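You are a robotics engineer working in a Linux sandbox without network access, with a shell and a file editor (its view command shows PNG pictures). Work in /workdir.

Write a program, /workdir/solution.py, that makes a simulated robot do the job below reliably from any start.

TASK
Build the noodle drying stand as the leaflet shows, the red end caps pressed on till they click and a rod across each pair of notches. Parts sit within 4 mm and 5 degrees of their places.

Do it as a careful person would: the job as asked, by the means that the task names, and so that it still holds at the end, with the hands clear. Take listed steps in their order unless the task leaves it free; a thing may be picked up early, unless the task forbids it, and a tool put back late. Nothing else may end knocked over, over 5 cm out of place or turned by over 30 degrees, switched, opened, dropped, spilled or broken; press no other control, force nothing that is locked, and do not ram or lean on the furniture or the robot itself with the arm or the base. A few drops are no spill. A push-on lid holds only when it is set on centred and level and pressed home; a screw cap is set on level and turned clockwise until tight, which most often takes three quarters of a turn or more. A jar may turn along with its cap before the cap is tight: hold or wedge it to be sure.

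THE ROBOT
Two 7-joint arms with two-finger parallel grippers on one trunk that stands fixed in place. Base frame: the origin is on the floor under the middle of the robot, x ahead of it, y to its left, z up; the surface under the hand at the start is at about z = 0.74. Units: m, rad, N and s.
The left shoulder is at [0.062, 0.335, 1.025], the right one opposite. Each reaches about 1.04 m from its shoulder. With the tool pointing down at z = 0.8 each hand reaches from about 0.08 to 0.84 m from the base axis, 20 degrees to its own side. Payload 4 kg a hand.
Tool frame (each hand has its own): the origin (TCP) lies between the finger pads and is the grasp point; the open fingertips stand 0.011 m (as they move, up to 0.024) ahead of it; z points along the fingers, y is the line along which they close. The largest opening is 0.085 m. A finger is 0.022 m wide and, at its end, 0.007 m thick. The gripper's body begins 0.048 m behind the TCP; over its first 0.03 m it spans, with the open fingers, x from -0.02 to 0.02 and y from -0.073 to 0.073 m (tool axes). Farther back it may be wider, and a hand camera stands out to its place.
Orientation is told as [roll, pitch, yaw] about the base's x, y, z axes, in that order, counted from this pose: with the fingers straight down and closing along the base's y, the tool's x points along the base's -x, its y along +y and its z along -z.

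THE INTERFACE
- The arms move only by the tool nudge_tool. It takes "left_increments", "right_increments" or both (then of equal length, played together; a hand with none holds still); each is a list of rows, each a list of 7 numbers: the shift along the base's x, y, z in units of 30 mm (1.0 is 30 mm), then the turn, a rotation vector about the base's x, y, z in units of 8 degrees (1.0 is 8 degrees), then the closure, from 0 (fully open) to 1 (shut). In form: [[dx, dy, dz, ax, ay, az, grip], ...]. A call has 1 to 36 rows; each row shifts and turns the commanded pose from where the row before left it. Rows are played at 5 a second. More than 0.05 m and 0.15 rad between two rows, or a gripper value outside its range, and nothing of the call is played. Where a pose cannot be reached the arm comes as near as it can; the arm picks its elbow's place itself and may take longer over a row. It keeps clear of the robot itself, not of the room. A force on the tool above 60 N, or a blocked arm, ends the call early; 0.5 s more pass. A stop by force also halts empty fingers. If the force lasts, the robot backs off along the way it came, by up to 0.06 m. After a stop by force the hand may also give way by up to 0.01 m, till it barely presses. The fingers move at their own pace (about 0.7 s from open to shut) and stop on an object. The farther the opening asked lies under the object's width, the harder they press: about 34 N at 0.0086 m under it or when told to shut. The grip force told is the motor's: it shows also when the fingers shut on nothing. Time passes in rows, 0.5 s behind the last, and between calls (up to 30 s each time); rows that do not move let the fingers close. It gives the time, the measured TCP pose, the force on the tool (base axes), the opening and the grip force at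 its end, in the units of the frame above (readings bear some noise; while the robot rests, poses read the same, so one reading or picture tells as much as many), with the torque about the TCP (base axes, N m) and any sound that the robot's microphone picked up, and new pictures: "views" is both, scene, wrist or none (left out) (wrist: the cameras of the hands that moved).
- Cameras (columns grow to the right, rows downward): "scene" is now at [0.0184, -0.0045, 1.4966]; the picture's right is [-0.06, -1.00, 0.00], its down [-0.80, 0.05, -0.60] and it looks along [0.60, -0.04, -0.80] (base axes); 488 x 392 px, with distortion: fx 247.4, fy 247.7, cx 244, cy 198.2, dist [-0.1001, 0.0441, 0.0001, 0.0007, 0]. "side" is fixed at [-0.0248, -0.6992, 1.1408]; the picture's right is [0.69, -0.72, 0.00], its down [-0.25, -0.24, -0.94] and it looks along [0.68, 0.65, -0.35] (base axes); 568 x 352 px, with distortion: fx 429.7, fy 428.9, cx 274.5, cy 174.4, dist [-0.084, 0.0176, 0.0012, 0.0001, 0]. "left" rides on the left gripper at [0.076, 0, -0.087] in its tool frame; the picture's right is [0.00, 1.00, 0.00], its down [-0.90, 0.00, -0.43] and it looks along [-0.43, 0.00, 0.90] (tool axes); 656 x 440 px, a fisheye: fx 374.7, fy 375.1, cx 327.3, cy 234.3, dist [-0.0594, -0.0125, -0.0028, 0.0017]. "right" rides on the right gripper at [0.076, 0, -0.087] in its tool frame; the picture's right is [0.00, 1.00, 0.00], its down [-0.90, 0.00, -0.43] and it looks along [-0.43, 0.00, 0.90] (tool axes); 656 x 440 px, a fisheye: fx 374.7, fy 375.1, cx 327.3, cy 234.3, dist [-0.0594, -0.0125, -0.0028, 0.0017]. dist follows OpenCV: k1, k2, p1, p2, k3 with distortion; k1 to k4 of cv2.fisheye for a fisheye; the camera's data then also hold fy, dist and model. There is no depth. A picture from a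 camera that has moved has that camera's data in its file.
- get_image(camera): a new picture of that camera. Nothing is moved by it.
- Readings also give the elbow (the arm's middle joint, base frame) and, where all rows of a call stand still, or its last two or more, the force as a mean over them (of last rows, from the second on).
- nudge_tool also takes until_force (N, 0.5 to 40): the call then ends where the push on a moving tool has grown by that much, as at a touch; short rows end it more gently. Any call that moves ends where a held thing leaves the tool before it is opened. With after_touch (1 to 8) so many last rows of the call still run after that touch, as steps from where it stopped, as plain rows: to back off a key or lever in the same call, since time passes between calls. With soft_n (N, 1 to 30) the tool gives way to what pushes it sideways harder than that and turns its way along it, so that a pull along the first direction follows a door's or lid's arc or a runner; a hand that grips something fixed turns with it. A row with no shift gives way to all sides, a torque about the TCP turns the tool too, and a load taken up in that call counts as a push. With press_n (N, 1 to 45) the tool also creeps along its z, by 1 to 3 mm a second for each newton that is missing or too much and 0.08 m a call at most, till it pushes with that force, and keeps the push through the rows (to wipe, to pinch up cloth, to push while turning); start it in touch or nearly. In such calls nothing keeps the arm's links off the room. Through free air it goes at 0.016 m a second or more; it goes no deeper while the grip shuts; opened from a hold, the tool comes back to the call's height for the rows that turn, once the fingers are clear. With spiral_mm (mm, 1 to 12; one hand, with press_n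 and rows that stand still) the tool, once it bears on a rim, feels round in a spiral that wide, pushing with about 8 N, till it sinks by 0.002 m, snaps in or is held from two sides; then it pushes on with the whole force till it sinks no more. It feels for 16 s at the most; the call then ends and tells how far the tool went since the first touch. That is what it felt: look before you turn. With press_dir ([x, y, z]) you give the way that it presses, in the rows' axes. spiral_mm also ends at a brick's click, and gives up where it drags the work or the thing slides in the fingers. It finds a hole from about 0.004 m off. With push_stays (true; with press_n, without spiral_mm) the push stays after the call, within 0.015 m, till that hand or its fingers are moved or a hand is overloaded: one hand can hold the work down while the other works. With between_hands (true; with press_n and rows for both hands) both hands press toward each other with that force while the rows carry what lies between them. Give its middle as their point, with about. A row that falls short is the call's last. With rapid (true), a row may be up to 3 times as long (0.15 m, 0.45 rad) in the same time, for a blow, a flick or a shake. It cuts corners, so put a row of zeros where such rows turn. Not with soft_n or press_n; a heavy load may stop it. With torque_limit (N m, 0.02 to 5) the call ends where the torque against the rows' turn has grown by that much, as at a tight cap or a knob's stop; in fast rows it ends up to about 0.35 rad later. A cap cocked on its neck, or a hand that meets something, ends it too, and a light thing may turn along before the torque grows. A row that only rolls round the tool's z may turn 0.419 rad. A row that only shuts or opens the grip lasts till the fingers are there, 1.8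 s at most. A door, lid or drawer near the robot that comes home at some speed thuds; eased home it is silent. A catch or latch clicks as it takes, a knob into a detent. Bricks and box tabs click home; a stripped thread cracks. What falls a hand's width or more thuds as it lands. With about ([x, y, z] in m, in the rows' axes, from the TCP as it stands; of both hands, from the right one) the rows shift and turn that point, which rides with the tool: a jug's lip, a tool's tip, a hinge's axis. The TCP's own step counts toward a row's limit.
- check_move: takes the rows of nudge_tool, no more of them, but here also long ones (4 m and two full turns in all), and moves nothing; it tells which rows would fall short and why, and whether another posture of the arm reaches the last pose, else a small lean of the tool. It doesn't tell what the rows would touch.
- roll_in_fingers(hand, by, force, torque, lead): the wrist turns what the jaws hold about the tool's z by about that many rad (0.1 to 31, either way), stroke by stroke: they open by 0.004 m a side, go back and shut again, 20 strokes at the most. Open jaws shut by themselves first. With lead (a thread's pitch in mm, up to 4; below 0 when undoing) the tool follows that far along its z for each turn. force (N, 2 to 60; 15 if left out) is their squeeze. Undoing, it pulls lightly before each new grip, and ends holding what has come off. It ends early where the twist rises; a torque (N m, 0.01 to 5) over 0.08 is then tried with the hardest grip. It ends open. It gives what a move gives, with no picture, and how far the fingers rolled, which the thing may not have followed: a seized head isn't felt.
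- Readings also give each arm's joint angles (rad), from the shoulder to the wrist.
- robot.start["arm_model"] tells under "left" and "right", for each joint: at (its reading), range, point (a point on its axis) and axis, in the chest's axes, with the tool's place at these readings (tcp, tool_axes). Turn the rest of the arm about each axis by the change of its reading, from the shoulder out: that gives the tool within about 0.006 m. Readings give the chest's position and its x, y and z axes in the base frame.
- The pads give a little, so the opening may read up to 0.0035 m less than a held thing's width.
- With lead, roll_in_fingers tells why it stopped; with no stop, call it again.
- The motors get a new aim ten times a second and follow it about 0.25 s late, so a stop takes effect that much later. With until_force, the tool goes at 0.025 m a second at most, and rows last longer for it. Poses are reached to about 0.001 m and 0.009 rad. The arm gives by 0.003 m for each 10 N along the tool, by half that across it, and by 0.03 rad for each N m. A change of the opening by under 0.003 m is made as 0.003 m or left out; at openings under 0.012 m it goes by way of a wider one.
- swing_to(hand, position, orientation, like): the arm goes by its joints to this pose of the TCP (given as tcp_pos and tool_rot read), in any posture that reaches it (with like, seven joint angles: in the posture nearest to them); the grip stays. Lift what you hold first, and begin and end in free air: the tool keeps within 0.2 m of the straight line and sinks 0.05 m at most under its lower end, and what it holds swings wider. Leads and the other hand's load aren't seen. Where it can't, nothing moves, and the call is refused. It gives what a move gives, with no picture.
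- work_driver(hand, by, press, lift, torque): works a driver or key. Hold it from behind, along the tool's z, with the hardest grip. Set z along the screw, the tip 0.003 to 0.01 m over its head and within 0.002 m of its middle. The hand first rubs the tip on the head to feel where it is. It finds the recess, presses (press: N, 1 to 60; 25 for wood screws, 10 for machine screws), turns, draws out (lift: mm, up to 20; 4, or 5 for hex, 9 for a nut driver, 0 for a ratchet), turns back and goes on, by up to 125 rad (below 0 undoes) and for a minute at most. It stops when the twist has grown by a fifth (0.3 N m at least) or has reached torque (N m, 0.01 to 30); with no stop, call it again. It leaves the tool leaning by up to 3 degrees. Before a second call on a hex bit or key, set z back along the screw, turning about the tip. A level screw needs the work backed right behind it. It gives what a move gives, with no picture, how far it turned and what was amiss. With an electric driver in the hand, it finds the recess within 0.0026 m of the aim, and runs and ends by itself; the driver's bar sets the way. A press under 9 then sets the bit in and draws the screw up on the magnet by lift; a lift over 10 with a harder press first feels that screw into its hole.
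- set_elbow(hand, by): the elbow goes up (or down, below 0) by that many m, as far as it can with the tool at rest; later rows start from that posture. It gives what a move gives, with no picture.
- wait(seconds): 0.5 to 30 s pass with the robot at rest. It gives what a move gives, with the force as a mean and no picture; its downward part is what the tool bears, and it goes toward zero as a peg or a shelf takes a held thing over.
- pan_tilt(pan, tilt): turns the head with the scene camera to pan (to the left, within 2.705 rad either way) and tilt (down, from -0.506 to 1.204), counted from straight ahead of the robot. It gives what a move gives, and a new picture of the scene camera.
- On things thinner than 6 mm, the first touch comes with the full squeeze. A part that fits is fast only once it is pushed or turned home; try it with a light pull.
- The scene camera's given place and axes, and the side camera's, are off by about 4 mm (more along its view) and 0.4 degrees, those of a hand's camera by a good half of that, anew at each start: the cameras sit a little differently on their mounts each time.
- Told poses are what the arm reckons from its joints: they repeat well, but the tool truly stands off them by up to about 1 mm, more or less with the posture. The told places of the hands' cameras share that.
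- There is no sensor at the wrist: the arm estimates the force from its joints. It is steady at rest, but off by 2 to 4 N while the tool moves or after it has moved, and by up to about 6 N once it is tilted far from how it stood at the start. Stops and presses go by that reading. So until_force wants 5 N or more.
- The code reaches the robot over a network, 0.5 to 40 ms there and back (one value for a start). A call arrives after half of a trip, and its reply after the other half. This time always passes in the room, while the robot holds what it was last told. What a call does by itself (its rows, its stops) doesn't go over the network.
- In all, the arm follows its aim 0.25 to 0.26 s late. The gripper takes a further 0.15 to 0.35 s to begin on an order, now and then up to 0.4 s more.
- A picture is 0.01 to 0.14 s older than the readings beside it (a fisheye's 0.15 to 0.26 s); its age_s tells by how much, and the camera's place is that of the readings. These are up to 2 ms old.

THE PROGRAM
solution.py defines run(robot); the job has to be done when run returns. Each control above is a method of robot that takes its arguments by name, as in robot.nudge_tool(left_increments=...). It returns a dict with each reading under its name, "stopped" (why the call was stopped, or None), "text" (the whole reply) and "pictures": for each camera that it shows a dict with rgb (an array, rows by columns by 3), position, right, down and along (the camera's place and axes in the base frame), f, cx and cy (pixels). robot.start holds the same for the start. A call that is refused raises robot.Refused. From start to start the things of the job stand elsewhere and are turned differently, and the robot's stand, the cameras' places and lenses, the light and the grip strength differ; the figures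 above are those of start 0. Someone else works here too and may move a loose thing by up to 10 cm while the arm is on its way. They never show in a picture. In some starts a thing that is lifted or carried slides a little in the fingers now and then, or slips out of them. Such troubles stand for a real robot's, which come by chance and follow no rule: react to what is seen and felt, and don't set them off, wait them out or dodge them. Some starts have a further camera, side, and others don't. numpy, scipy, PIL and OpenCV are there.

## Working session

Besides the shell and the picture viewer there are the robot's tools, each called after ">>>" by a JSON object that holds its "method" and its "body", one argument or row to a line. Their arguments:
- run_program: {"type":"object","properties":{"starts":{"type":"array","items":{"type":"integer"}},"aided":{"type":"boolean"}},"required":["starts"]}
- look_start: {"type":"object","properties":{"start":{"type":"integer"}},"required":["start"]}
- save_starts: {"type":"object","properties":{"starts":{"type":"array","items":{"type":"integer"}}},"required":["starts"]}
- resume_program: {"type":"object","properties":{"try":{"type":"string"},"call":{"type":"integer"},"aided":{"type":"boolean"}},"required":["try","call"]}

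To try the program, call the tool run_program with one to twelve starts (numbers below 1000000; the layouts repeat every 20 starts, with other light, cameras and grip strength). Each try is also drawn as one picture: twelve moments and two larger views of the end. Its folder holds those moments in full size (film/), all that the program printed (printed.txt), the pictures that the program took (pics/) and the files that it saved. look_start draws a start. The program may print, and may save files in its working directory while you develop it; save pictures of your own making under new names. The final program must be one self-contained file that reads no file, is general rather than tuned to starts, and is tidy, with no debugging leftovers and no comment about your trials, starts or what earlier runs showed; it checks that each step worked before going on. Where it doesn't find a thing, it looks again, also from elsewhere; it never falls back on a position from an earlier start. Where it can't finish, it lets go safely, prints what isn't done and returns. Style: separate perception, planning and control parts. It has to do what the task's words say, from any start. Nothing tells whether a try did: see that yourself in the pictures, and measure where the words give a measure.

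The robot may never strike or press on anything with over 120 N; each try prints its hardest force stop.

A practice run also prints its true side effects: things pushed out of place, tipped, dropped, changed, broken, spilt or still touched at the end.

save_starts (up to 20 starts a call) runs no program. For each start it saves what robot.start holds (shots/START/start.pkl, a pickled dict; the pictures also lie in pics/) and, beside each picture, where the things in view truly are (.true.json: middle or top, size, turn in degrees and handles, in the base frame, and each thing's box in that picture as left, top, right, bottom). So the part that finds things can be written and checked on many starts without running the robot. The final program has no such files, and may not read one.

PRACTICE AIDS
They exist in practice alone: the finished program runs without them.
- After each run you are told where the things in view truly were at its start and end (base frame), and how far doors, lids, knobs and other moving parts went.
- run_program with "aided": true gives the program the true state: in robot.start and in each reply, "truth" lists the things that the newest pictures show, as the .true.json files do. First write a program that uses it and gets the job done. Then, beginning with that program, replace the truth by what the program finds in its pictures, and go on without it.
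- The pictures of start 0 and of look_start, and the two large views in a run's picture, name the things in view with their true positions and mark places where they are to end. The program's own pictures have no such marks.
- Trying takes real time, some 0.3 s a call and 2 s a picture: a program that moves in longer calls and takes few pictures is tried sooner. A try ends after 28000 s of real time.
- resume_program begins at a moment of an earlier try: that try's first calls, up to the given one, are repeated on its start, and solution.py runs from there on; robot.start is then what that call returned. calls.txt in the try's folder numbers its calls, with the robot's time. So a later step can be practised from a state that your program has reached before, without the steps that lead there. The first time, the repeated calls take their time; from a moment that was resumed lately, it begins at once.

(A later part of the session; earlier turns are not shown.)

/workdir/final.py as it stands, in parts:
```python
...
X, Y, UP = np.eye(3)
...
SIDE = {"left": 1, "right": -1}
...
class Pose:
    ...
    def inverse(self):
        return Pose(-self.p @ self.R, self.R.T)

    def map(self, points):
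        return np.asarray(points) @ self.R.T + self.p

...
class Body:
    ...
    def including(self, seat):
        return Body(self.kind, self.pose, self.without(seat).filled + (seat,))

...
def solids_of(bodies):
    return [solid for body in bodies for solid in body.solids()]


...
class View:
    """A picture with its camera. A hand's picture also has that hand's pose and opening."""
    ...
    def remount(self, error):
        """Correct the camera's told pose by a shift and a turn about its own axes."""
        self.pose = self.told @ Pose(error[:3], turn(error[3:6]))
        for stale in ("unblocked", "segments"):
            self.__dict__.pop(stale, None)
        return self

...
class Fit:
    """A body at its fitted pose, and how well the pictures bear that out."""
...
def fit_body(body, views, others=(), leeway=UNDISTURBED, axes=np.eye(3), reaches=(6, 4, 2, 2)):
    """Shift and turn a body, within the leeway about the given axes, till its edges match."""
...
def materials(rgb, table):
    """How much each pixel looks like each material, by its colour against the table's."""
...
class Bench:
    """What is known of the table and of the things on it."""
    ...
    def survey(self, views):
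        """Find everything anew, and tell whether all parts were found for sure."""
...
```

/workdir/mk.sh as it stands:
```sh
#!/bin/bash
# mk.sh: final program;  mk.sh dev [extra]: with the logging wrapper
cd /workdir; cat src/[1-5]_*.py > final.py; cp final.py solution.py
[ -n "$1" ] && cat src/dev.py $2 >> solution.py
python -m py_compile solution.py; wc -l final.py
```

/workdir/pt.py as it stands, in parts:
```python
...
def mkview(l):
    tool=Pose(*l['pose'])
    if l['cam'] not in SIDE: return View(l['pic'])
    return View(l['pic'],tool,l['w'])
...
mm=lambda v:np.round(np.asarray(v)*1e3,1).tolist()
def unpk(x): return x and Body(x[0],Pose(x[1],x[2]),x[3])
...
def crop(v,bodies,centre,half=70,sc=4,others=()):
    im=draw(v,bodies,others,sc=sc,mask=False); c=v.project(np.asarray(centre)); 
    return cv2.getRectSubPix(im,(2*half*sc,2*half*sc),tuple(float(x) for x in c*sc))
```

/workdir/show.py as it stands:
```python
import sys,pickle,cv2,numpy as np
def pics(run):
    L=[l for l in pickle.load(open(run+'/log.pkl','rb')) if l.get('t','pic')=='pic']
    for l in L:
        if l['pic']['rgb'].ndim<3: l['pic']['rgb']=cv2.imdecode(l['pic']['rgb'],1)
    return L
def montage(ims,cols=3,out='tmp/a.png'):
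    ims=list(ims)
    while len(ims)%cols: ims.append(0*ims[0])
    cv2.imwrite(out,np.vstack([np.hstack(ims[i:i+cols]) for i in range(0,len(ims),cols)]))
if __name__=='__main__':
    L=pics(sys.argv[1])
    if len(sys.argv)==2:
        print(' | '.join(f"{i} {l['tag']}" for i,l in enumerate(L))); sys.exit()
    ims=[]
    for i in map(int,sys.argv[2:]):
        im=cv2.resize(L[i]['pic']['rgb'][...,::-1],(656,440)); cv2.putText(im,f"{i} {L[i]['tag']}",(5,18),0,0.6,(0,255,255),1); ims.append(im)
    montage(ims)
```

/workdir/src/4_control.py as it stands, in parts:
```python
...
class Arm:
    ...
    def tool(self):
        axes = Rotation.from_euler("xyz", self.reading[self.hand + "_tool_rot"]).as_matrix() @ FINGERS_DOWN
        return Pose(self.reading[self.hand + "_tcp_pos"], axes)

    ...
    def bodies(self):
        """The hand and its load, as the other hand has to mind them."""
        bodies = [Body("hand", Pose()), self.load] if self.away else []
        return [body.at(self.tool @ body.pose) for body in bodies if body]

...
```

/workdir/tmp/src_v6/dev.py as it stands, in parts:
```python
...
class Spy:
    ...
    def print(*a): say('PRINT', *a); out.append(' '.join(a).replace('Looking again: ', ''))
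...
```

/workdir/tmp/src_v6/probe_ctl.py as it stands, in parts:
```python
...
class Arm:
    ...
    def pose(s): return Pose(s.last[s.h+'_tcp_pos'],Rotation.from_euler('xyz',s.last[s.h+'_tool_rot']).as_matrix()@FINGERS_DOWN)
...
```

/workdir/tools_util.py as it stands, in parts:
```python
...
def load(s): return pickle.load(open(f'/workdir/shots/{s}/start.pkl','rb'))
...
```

View /workdir/runs/036_start716/film.png

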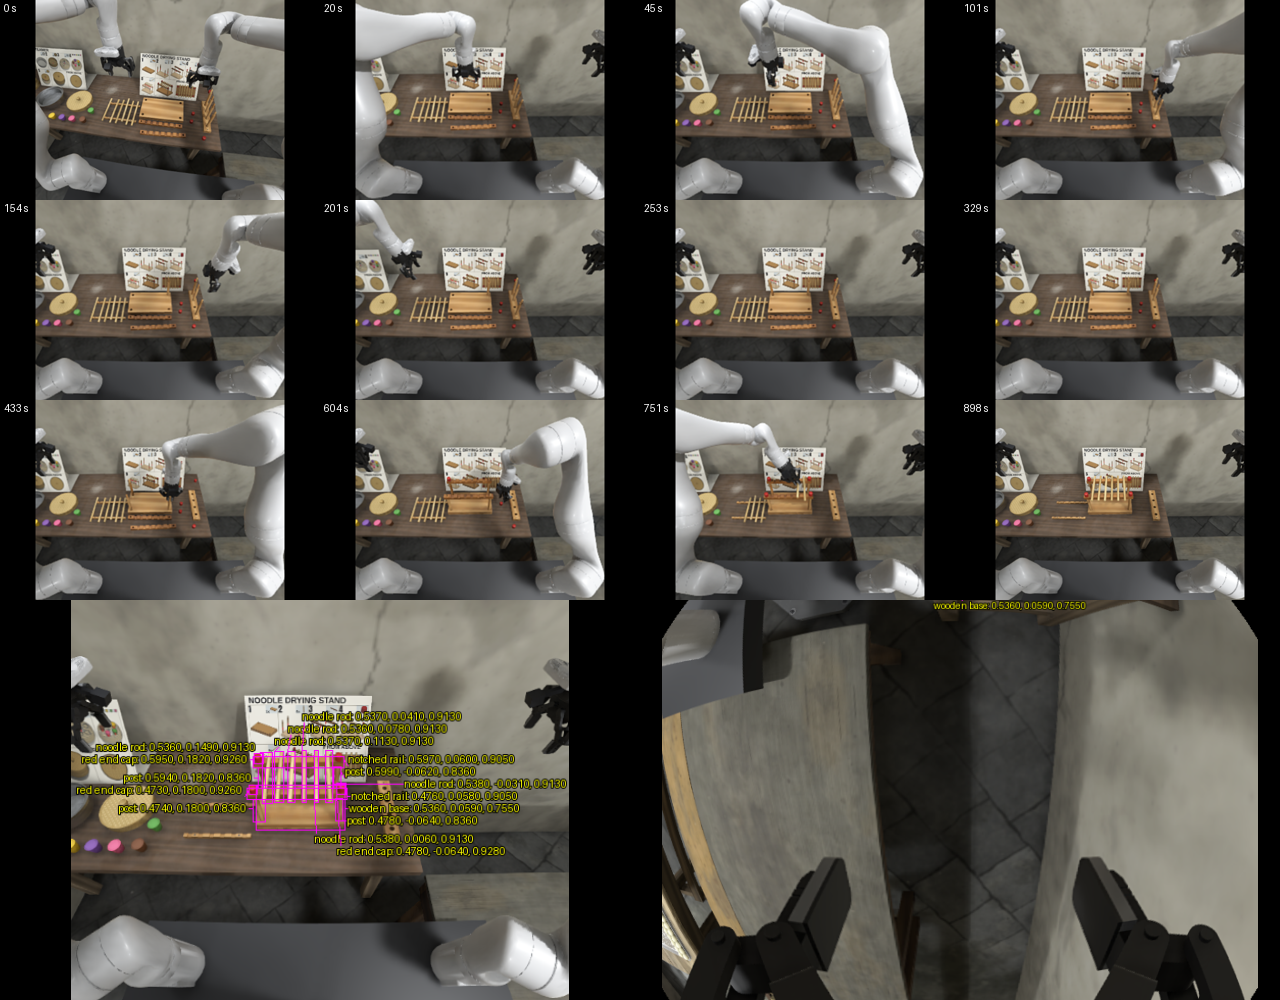

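View /workdir/tmp/endsL.png

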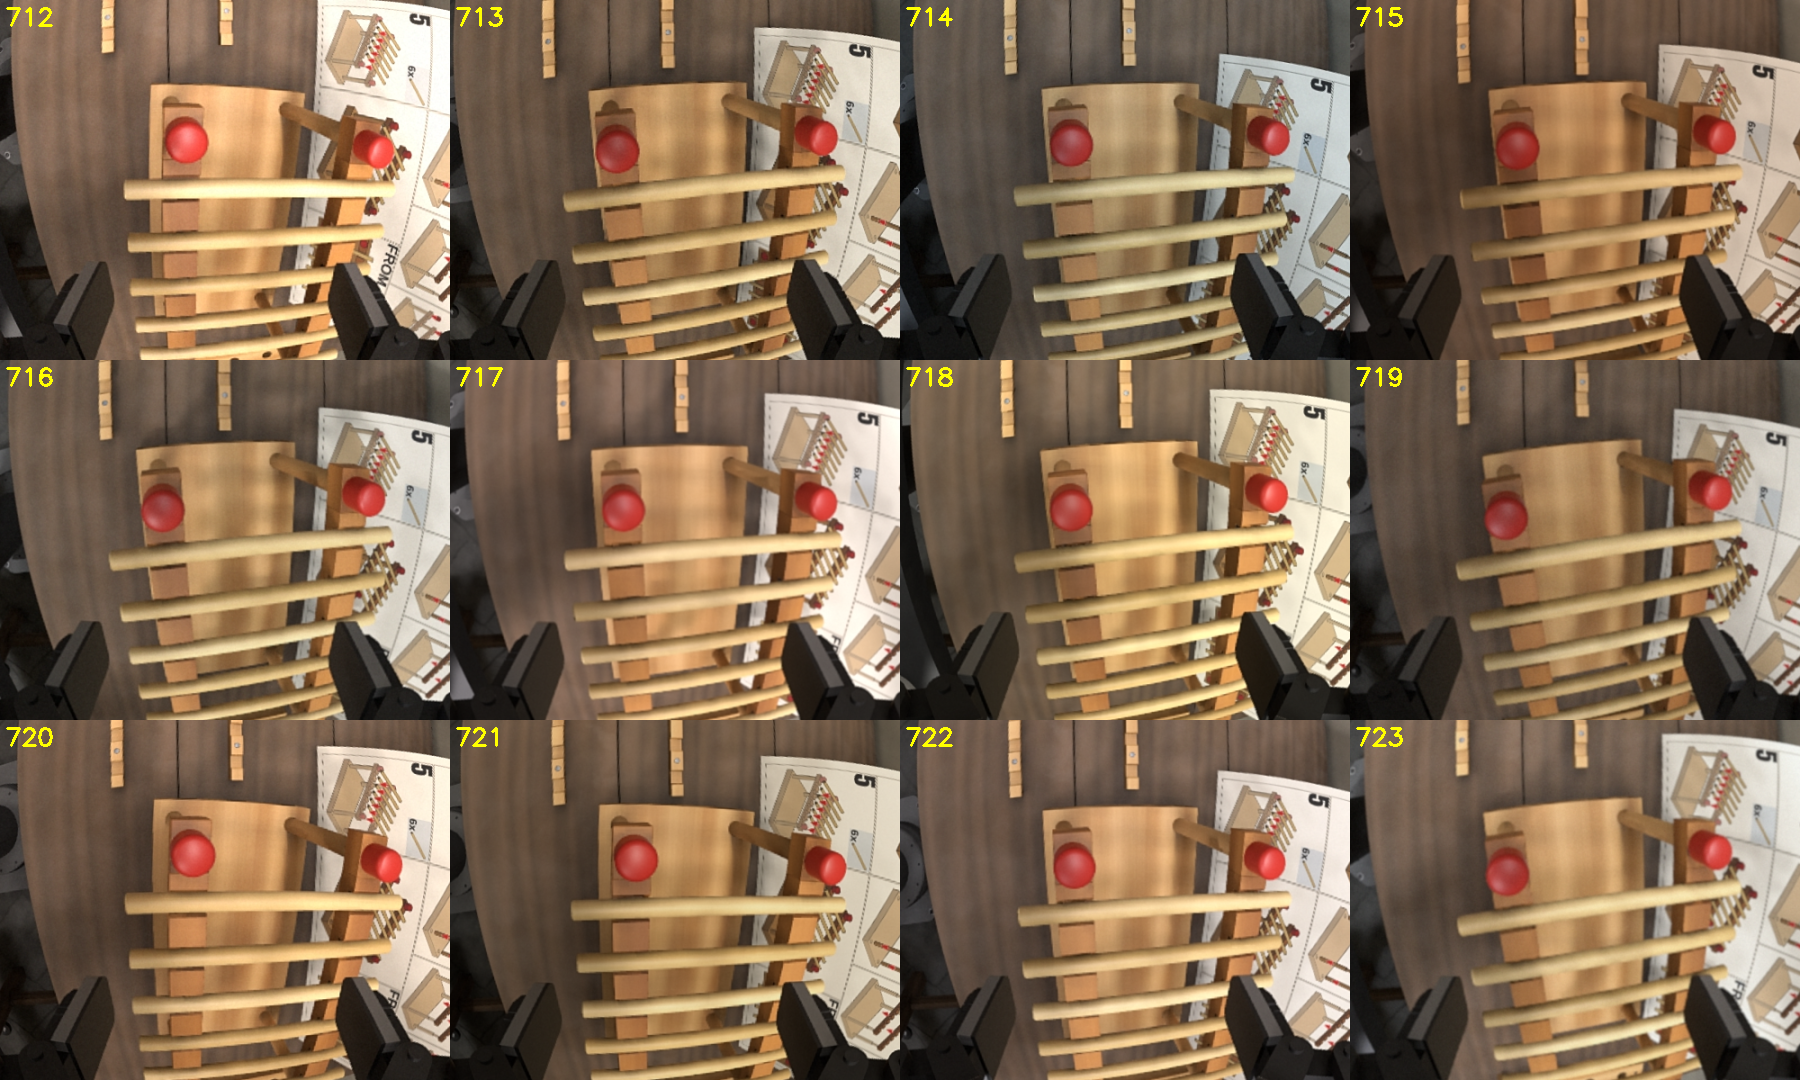

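View /workdir/tmp/endsR.png

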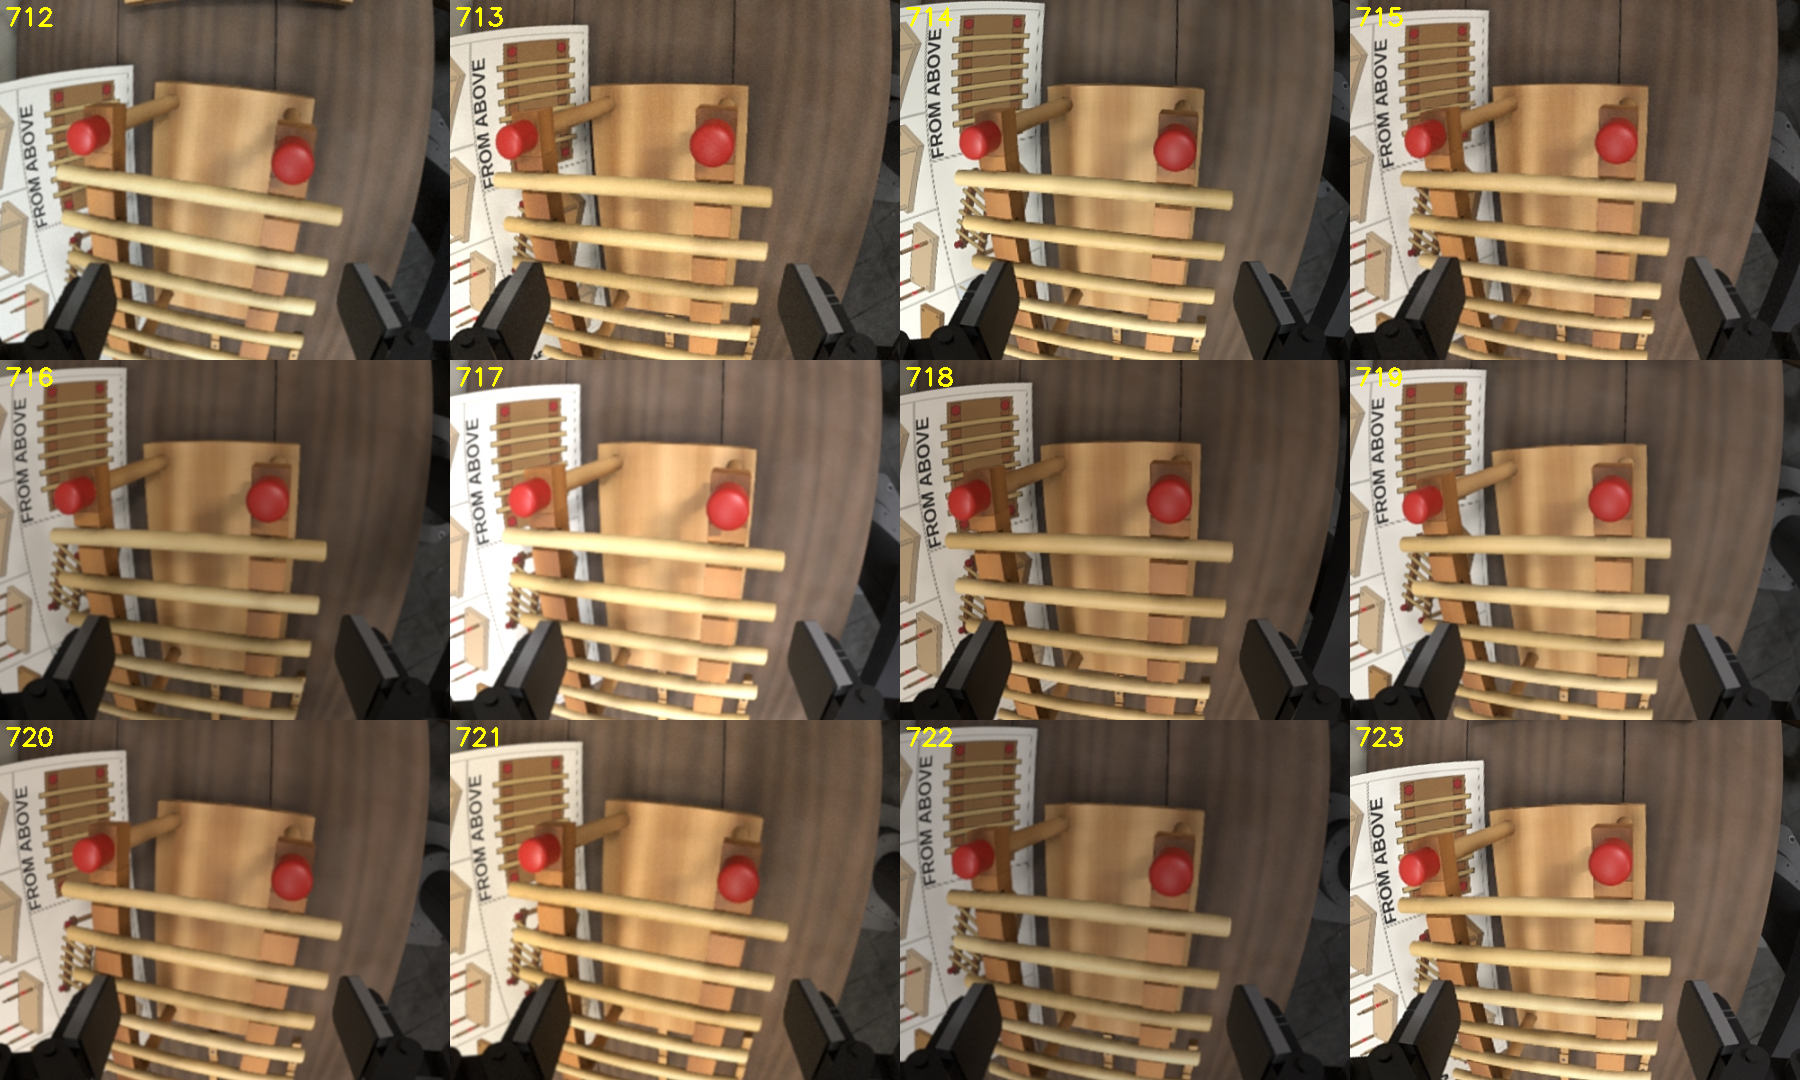

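```bash
cd /workdir && python - <<'E'
import glob,cv2,numpy as np
d='runs/036_start716'
f=sorted(glob.glob(d+'/pics/*_right.png'),key=lambda s:int(s.split('/')[-1].split('_')[0]))
print([x.split('/')[-1][:3] for x in f[:50]])
sel=f[7:8]+f[10:16]+f[17:20]+f[24:26]
ims=[]
for x in sel:
    im=cv2.resize(cv2.imread(x),(492,330),interpolation=cv2.INTER_AREA); cv2.putText(im,x.split('/')[-1][:3],(5,25),0,0.8,(0,255,255),2); ims.append(im)
cv2.imwrite('tmp/a.png',np.vstack([np.hstack(ims[i:i+4]) for i in range(0,12,4)]))
E
```

```text
['000', '033', '035', '038', '040', '043', '045', '048', '050', '053', '055', '059', '061', '069', '071', '079', '082', '086', '089', '091', '093', '096', '115', '117', '124', '126', '132', '134', '138', '141', '143', '145', '147', '180', '182', '184', '187', '189', '191', '193', '197', '199', '205', '207', '213', '215', '217', '223', '225', '231']
```

View /workdir/tmp/a.png

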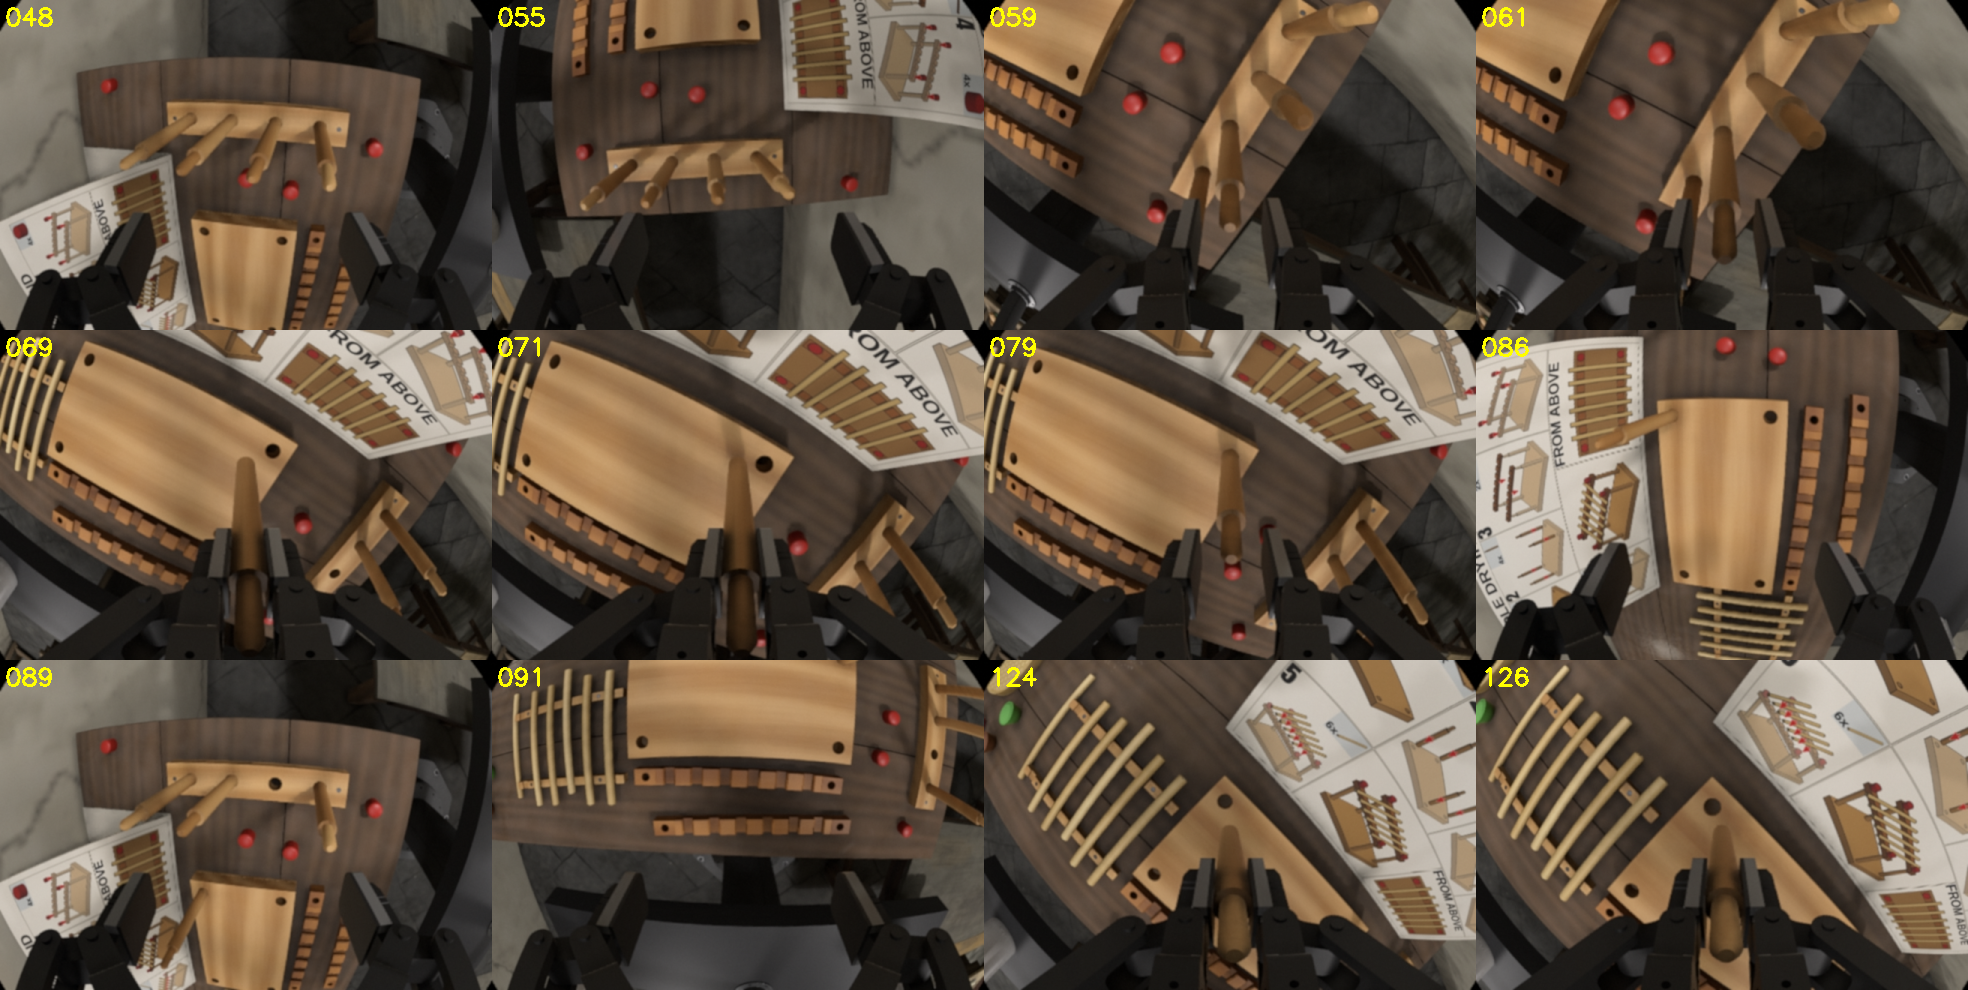

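```bash
cd /workdir && cp solution.py tmp/solution_24of24.py && cp -r src tmp/src_v7 && ./mk.sh dev
```

```text
2334 final.py
```

>>> {"method": "run_program", "body": {
  "starts": [716],
  "aided": true
}}

```text
start 716: the program ran to its end; ended at 639 s after 366 calls; force stops 0; side effects: none; picture: runs/037_start716/film.png
truly, at the start (base frame, m): wooden base middle [0.535, 0.058, 0.755], turned -89.0 degrees; post middle [0.608, -0.237, 0.831], turned -90.0 degrees; post middle [0.553, -0.237, 0.831], turned -90.0 degrees; post middle [0.498, -0.237, 0.831], turned -90.0 degrees; post middle [0.443, -0.237, 0.831], turned -90.0 degrees; notched rail middle [0.426, 0.058, 0.75], turned -90.0 degrees; notched rail middle [0.361, 0.034, 0.75], turned -87.0 degrees; noodle rod middle [0.483, 0.234, 0.758], turned -90.0 degrees; noodle rod middle [0.483, 0.27, 0.758], turned -90.0 degrees; noodle rod middle [0.501, 0.306, 0.758], turned -89.0 degrees; noodle rod middle [0.483, 0.34, 0.758], turned -90.0 degrees; noodle rod middle [0.483, 0.378, 0.758], turned -90.0 degrees; noodle rod middle [0.494, 0.44, 0.746], turned -90.0 degrees; red end cap middle [0.755, -0.286, 0.751], turned 168.0 degrees; red end cap middle [0.535, -0.152, 0.751], turned 104.0 degrees; red end cap middle [0.472, -0.14, 0.751], turned -100.0 degrees
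truly, at the end (base frame, m): wooden base middle [0.538, 0.059, 0.755], turned -89.0 degrees; post middle [0.479, -0.064, 0.836], turned -90.0 degrees; post middle [0.596, 0.181, 0.836], turned -71.0 degrees; post middle [0.599, -0.063, 0.836], turned -89.0 degrees; post middle [0.476, 0.18, 0.836], turned -89.0 degrees; notched rail middle [0.477, 0.058, 0.905], turned -89.0 degrees; notched rail middle [0.598, 0.059, 0.905], turned -89.0 degrees; noodle rod middle [0.536, 0.149, 0.913], turned -90.0 degrees; noodle rod middle [0.537, 0.112, 0.913], turned -89.0 degrees; noodle rod middle [0.537, 0.077, 0.913], turned -90.0 degrees; noodle rod middle [0.538, 0.04, 0.913], turned -89.0 degrees; noodle rod middle [0.539, 0.005, 0.913], turned -89.0 degrees; noodle rod middle [0.538, -0.032, 0.913], turned -89.0 degrees; red end cap middle [0.479, -0.064, 0.926], turned -161.0 degrees; red end cap middle [0.599, -0.063, 0.928], turned 75.0 degrees; red end cap middle [0.476, 0.18, 0.928], turned -130.0 degrees
The stand is built. cpu 139 pics 110
```

```bash
cd /workdir && cp tmp/solution_24of24.py solution.py; grep -E "CAM|SURVEY|grasp post|PICK.*post|load |check_seat post" runs/037_start716/full.txt | head -34 | cut -c1-260; echo; grep -h "grasp post" runs/03[347]_*/full.txt | awk '{print $5,$6}' | sort -n | head -12; cat pt.py; cat runs/036_start716/pics/082_right.json; python - <<'E'
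import glob,cv2,numpy as np
d='runs/036_start716/pics/'
ims=[]
for x in ['082','115','134','132']:
    im=cv2.imread(d+x+'_right.png'); cv2.putText(im,x,(5,25),0,0.8,(0,255,255),2); ims.append(im)
cv2.imwrite('tmp/a.png',np.vstack([np.hstack(ims[i:i+2]) for i in range(0,4,2)]))
E
```

```text
  38.0 c23 CAM [1.9, -0.2, 1.9, -2.1, 2.2, -0.1] terr [-0.2, 1.1, -0.2] tilt 0
  71.2 c44 CAM [-0.6, 3.6, 0.8, 1.0, -0.2, 2.4] terr [-0.1, -0.1, -0.2] tilt 0
  71.2 c44 SURVEY 8.7s True [5, 6, 7, 8, 9, 15, 16, 17, 18, 19] filled 0 lacking [0, 0, 0, 0] [('post', [0.497, -0.238, 0.831], 1.0), ('post', [0.442, -0.238, 0.831], 1.0), ('post', [0.552, -0.238, 0.831], 1.0), ('post', [0.607, -0.238, 0.831], 1.0)]
  71.2 c44 PICK right post [0.497, -0.238, 0.831] [0.0, -0.0, 1.0] at [0.497, -0.238, 0.885] lean [-0.0, 0.0] yaw -0.5 out [0.0, 0.0, 0.05] q [-0.1, 0.4, -0.2, 1.4, -0.1, 1.2, 1.4]
  92.8 c47   grasp post 0.73 0.83 n90 [1.3, 1.0, 0.0] rot 0.1 terr [0.2, 0.2, 0.3] tilt 0
  94.0 c49   grasp post 0.67 0.73 n90 [0.1, 0.2, -0.0] rot 0.1 terr [0.4, 0.4, 0.3] tilt 0
 104.5 c55   load 0.88 0.76 n109 [-0.4, 0.4, 0.0] rot 0.1 terr [1.2, -0.1, -0.1] tilt 0 0.1s
 105.9 c57   load 0.78 0.71 n107 [0.1, 0.1, 0.0] rot 0.1 terr [0.6, 0.1, -0.4] tilt 0 0.1s
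 114.2 c63   check_seat post 0.74 0.83 n92 [0.2, -0.0, -0.6] rot 0.1 terr [0.8, -0.4, -0.6] tilt 0
 114.2 c63 PICK right post [0.552, -0.238, 0.831] [0.0, -0.0, 1.0] at [0.55, -0.239, 0.884] lean [0.13, -0.22] yaw -2.6 out [0.0, -0.0, 0.05] q [0.3, 0.8, -0.4, 1.0, 0.3, 1.3, 2.0]
 126.5 c65   grasp post 0.95 0.55 n90 [-0.2, 0.0, -0.1] rot 0.2 terr [-0.7, -0.9, 0.2] tilt 0
 127.5 c67   grasp post 0.85 0.76 n90 [-0.4, 0.0, -0.1] rot 0.1 terr [-1.1, -0.9, 0.1] tilt 0
 139.5 c73   load 0.74 0.87 n110 [0.6, 0.2, 0.0] rot 0.0 terr [-0.4, -1.0, -1.0] tilt 0 0.1s
 140.9 c75   load 0.62 0.79 n110 [0.2, 0.5, -0.0] rot 0.0 terr [0.0, -1.1, -1.0] tilt 0 0.1s
 166.4 c82   check_seat post 0.51 0.50 n92 [1.3, -0.1, -0.8] rot 0.2 terr [-0.8, -1.5, -0.5] tilt 0
 166.4 c82 PICK right post [0.442, -0.238, 0.831] [0.0, -0.0, 1.0] at [0.442, -0.238, 0.885] lean [0.0, 0.0] yaw -2.6 out [0.0, -0.0, 0.05] q [0.8, 1.0, -0.0, 0.7, 0.0, 1.2, 0.0]
 171.1 c84   grasp post 0.93 0.81 n90 [-0.2, -0.4, -0.3] rot 0.2 terr [-0.9, -0.9, 0.0] tilt 0
 172.1 c86   grasp post 0.96 0.71 n90 [-0.1, -0.2, -0.1] rot 0.1 terr [-0.9, -1.1, -0.1] tilt 0
 183.0 c92   load 0.85 0.91 n110 [0.1, 0.5, -0.1] rot 0.4 terr [-0.9, -1.6, -1.0] tilt 1 0.1s
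 184.3 c94   load 0.82 0.89 n110 [-0.1, -0.4, -0.0] rot -0.1 terr [-0.6, -0.7, -1.1] tilt 0 0.1s
 191.3 c99   check_seat post 0.88 0.63 n92 [-0.3, -0.2, -0.5] rot 0.2 terr [-0.1, -0.6, -1.1] tilt 0
 191.3 c99 PICK right post [0.607, -0.238, 0.831] [0.0, -0.0, 1.0] at [0.607, -0.238, 0.885] lean [0.0, 0.0] yaw -2.6 out [0.0, -0.0, 0.05] q [0.9, 1.0, -0.0, 0.7, 0.0, 1.5, -0.3]
 195.4 c101   grasp post 0.96 0.81 n90 [0.7, -0.1, -0.1] rot 0.1 terr [-0.3, -0.7, 0.2] tilt 0
 196.4 c103   grasp post 0.91 0.88 n90 [-0.0, -0.2, 0.0] rot 0.1 terr [-0.4, -0.9, 0.2] tilt 0
 207.0 c109   load 0.83 0.88 n107 [-0.4, 0.5, -0.1] rot 0.1 terr [-0.2, -1.7, -0.6] tilt 0 0.1s
 208.3 c111   load 0.86 0.71 n107 [0.4, 0.0, -0.0] rot 0.0 terr [-0.8, -1.5, -0.7] tilt 0 0.1s
 215.1 c116   check_seat post 0.91 0.88 n92 [-0.1, 0.0, 0.2] rot 0.1 terr [0.2, -0.4, 0.8] tilt 0
 231.8 c127   load 0.83 0.75 n55 [0.1, 0.4, 0.1] rot 0.0 terr [1.3, -0.5, -0.1] tilt 0 0.1s
 233.2 c129   load 0.83 0.78 n55 [0.1, 0.3, -0.0] rot 0.0 terr [0.6, -0.4, 0.3] tilt 0 0.1s
 253.6 c144   load 0.83 0.82 n55 [0.6, 0.2, 0.0] rot 0.1 terr [0.6, 0.1, 0.2] tilt 0 0.1s
 254.9 c146   load 0.90 0.82 n55 [-0.2, 0.2, -0.1] rot -0.0 terr [1.3, -0.6, -0.3] tilt 0 0.1s
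 308.5 c161   load 0.81 0.85 n40 [-0.2, 0.3, 0.0] rot -0.1 terr [-0.2, 0.2, -0.0] tilt 0 0.1s
 309.9 c163   load 0.90 0.85 n40 [0.2, 0.5, 0.1] rot -0.1 terr [-0.6, 0.0, -0.3] tilt 0 0.1s
 361.8 c178   load 0.90 0.85 n40 [-0.0, 1.0, 0.0] rot -0.0 terr [-3.4, 244.0, 72.3] tilt 0 0.1s

0.67 0.73
0.71 0.60
0.73 0.83
0.76 0.71
0.78 0.88
0.78 0.94
0.80 0.76
0.80 0.83
0.82 0.72
0.82 0.73
0.82 0.81
0.82 0.91
import sys,time,importlib.util
import glob
exec(''.join(open(f).read() for f in sorted(glob.glob('src/[1-5]_*.py'))))
from show import pics,montage
def mkview(l):
    tool=Pose(*l['pose'])
    if l['cam'] not in SIDE: return View(l['pic'])
    return View(l['pic'],tool,l['w'])
def draw(v,bodies,others=(),sc=1,mask=True):
    im=np.clip(v.rgb,0,255).astype(np.uint8)[...,::-1].copy()
    if mask: im[v.unblocked<0.5]+=np.uint8([40,0,0])
    im=cv2.resize(im,None,fx=sc,fy=sc,interpolation=cv2.INTER_CUBIC)
    for b in bodies:
        m=Matches(v,b,[s for o in bodies if o is not b for s in o.solids()]+list(others),2.0)
        for p,ok in zip(v.project(m.points),m.found&(np.abs(m.offsets)<1.3)):
            cv2.circle(im,tuple(np.round(((p+0.5)*sc-0.5)*16).astype(int)),12,(0,255,0) if ok else (255,0,255),-1,cv2.LINE_AA,4)
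    return im

def setup(r):
    L=pics(r); out={}
    for h in SIDE:
        V=[mkview(l) for l in L if l['cam']==h]
        b=fit_body(Body('base',find_base(V[0])),V[:1],(),LYING_FLAT,reaches=(12,8,6,4,2)).pose
        x,f=calibrate(V,b)
        for v in V: v.remount(x)
        c=table_colour(V,f)
        for v in V: v.materials=materials(v.rgb,c)
        out[h]=(V,f,c,x)
    return L,out

KIND={'noodle rod':'rod','notched rail':'rail','post':'post','red end cap':'cap','wooden base':'base'}
def tbody(t):
    k=KIND[t['name']]; y=np.radians(t['yaw'])
    if k=='base': R=turn((y+np.pi/2)*UP)
    elif k=='rail': R=axes_along(heading(y))
    elif t['tilt']>45: R=axes_along(heading(y+np.pi/2))
    else: R=np.eye(3)
    return Body(k,Pose(t['centre'],R))
def truths(L):
    T={}
    for l in L:
        for t in l['truth'] or []:
            if t['name'] in KIND: T[(t['name'],tuple(np.round(t['centre'],2)))]=t
    return [tbody(t) for t in T.values()]
mm=lambda v:np.round(np.asarray(v)*1e3,1).tolist()

def unpk(x): return x and Body(x[0],Pose(x[1],x[2]),x[3])
def logview(l):
    v=mkview(l).remount(l['mount'])
    if l['colour'] is not None: v.materials=materials(v.rgb,l['colour'])
    return v
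def crop(v,bodies,centre,half=70,sc=4,others=()):
    im=draw(v,bodies,others,sc=sc,mask=False); c=v.project(np.asarray(centre)); 
    return cv2.getRectSubPix(im,(2*half*sc,2*half*sc),tuple(float(x) for x in c*sc))
{"position": [0.5967, -0.2128, 1.0426], "right": [0.4976, -0.8674, -0.0057], "down": [-0.8504, -0.4892, 0.194], "along": [-0.171, -0.0917, -0.981], "f": 374.7, "cx": 327.3, "cy": 234.3, "fy": 375.1, "dist": [-0.0594, -0.0125, -0.0028, 0.0017], "model": "fisheye", "age_s": 0.213}
```

View /workdir/tmp/a.png

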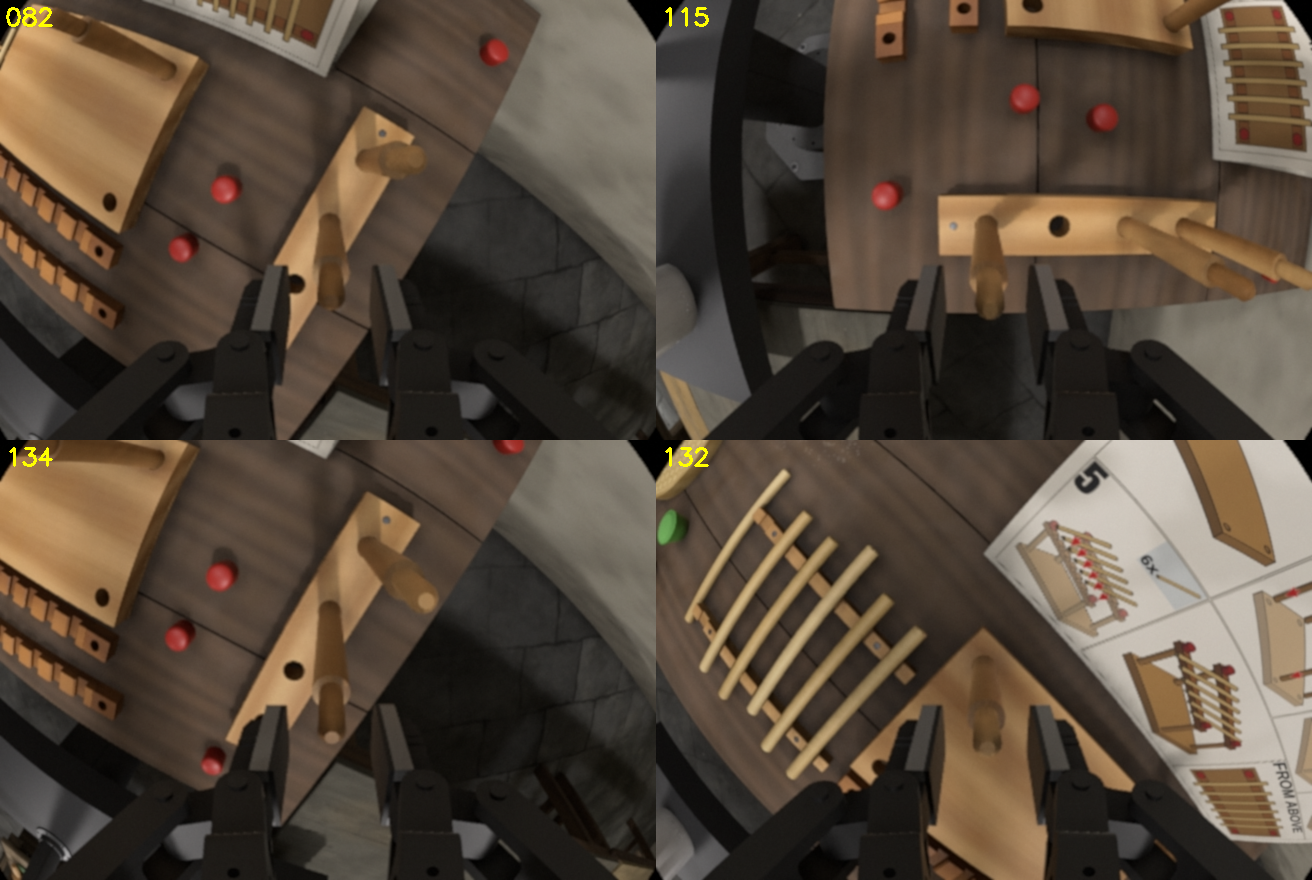

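```bash
cd /workdir && cat > t22.py <<'E'
from pt import *
import json
L=pics('runs/037_start716'); l=[l for l in L if l['cam']=='right' and l['tag']=='pick post'][0]
v0=mkview(l); rel=v0.told.inverse()@v0.tool
ims=[]
for n in ('082','134'):
    p=json.load(open('runs/036_start716/pics/%s_right.json'%n)); p['rgb']=cv2.imread('runs/036_start716/pics/%s_right.png'%n)[...,::-1]
    v=View(p); v=View(p,v.told@rel,l['w']).remount(l['mount'])
    B=[unpk(b) for b in l['bodies']]; b=min(B,key=lambda b:np.linalg.norm(b.pose.p-(.553,-.237,.831)))
    O=solids_of([x for x in B if x is not b])
    import pt
    for c in (0.03,0.025,0.02):
        pt.EDGE_CONTRAST=c
        f=fit_body(b,[v],O); print(n,c,'%.2f %.2f'%(f.sides,f.ends),f.good,mm(f.pose.p-b.pose.p))
    pt.EDGE_CONTRAST=0.03
    ims.append(crop(v,[fit_body(b,[v],O).body],b.pose.p+0.03*UP,70,5))
cv2.imwrite('tmp/a.png',np.hstack(ims))
E
python t22.py
```

```text
082 0.03 0.96 0.37 False [0.1, 0.3, -0.2]
082 0.025 0.96 0.45 True [0.0, 0.3, -0.2]
082 0.02 0.96 0.50 True [0.0, 0.3, -0.2]
134 0.03 0.98 0.88 True [-0.0, 0.3, -0.3]
134 0.025 0.96 0.91 True [0.0, 0.3, -0.2]
134 0.02 0.96 0.94 True [0.0, 0.3, -0.2]
```

View /workdir/tmp/a.png

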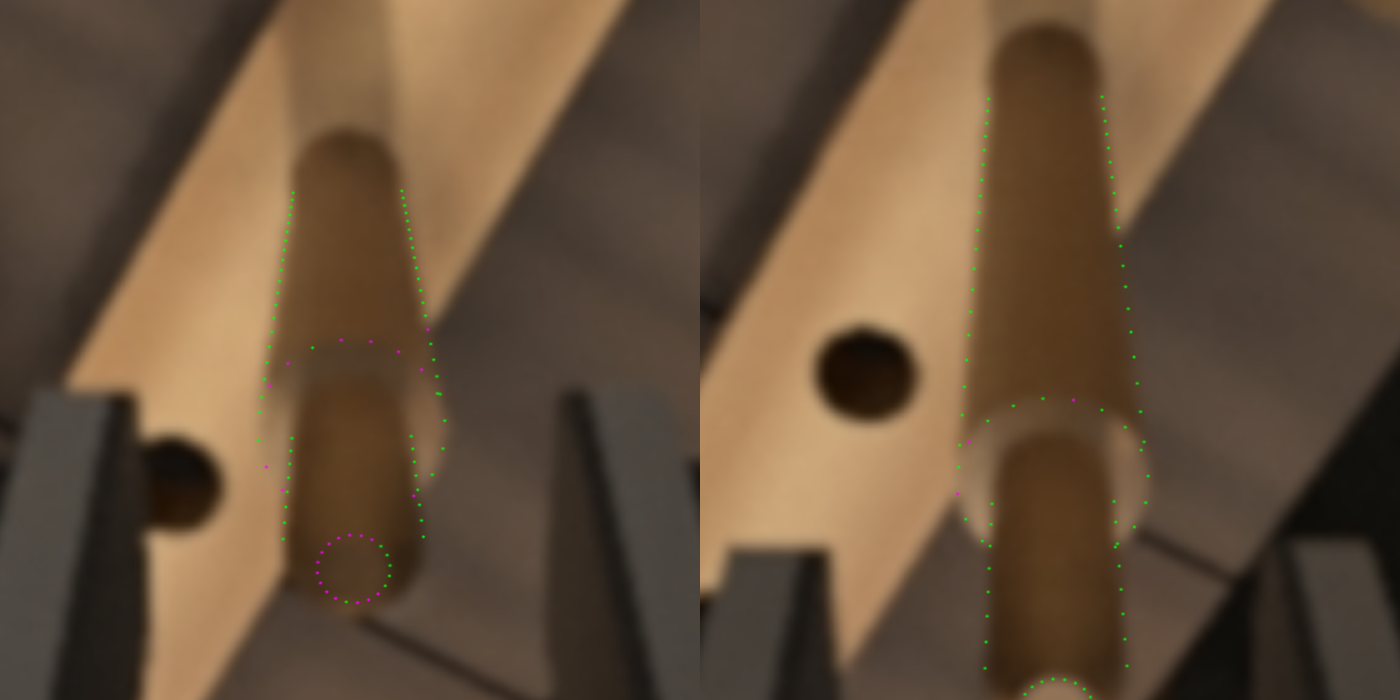

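```bash
cd /workdir && ls runs/036_start716/pics | grep png | sed -n 25,70p | tr '\n' ' '; sed -n 62,175p runs/036_start716/calls.txt | awk '{if($2-p>6)print; p=$2}'; cat > t23.py <<'E'
from pt import *
import json,os
L=pics('runs/037_start716')
ref={h:[l for l in L if l['cam']==h and l['colour'] is not None][0] for h in SIDE}
def view(n,w=0.085):
    for h in SIDE:
        f='runs/036_start716/pics/%03d_%s'%(n,h)
        if os.path.exists(f+'.json'):
            l=ref[h]; v0=mkview(l); rel=v0.told.inverse()@v0.tool
            p=json.load(open(f+'.json')); p['rgb']=cv2.imread(f+'.png')[...,::-1]
            v=View(p); v=View(p,v.told@rel,w).remount(l['mount']); v.materials=materials(v.rgb,l['colour']); return v
l=ref['right']; B=[unpk(b) for b in l['bodies']]
b=Bench(B[0].pose); b.stand=B[0].including(('post',2)); b.leaflet=B[1]
b.loose=[x for x in B[2:] if np.linalg.norm(x.pose.p-(.498,-.237,.831))>.01]
b.phantoms=[min(B,key=lambda b:np.linalg.norm(b.pose.p-(.553,-.237,.831)))]
V=[v for v in map(view,range(86,113)) if v]
t=time.time(); print(len(V),b.survey(V),time.time()-t,b.stand.filled)
for p in b.loose:
    if p.kind=='post': f=Fit(p,V,solids_of(b.bodies(p))); print(mm(p.pose.p),np.round(p.pose.axis,2),'%.2f %.2f'%(f.sides,f.ends))
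print(view(134).tool.p, view(82).tool.p, view(115).tool.p)
E
python t23.py
```

```text
055_right.png 059_right.png 061_right.png 069_right.png 071_right.png 079_right.png 082_right.png 086_right.png 089_right.png 091_right.png 093_right.png 096_right.png 101_left.png 103_left.png 105_left.png 108_left.png 110_left.png 115_right.png 117_right.png 124_right.png 126_right.png 132_right.png 134_right.png 138_right.png 141_right.png 143_right.png 145_right.png 147_right.png 151_left.png 153_left.png 155_left.png 158_left.png 160_left.png 163_left.png 165_left.png 167_left.png 169_left.png 172_left.png 174_left.png 176_left.png 180_right.png 182_right.png 184_right.png 187_right.png 189_right.png 191_right.png 62 134.6 s nudge_tool
65 144.3 s nudge_tool
80 172.7 s nudge_tool
91 200.7 s nudge_tool
125 258.8 s nudge_tool
135 284.8 s nudge_tool
139 296.2 s nudge_tool
149 328.9 s nudge_tool
154 345.6 s nudge_tool
164 389.2 s nudge_tool
10 True 4.208938837051392 (('post', 2),)
[442.2, -237.3, 830.3] [-0. -0.  1.] 0.85 0.75
[552.7, -236.7, 830.3] [0. 0. 1.] 0.88 0.65
[607.5, -237.5, 830.3] [ 0. -0.  1.] 0.75 0.64
[ 0.55265633 -0.23652299  0.939793  ] [ 0.55036927 -0.23822096  0.93959365] [ 0.44171038 -0.23977787  0.9340586 ]
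```

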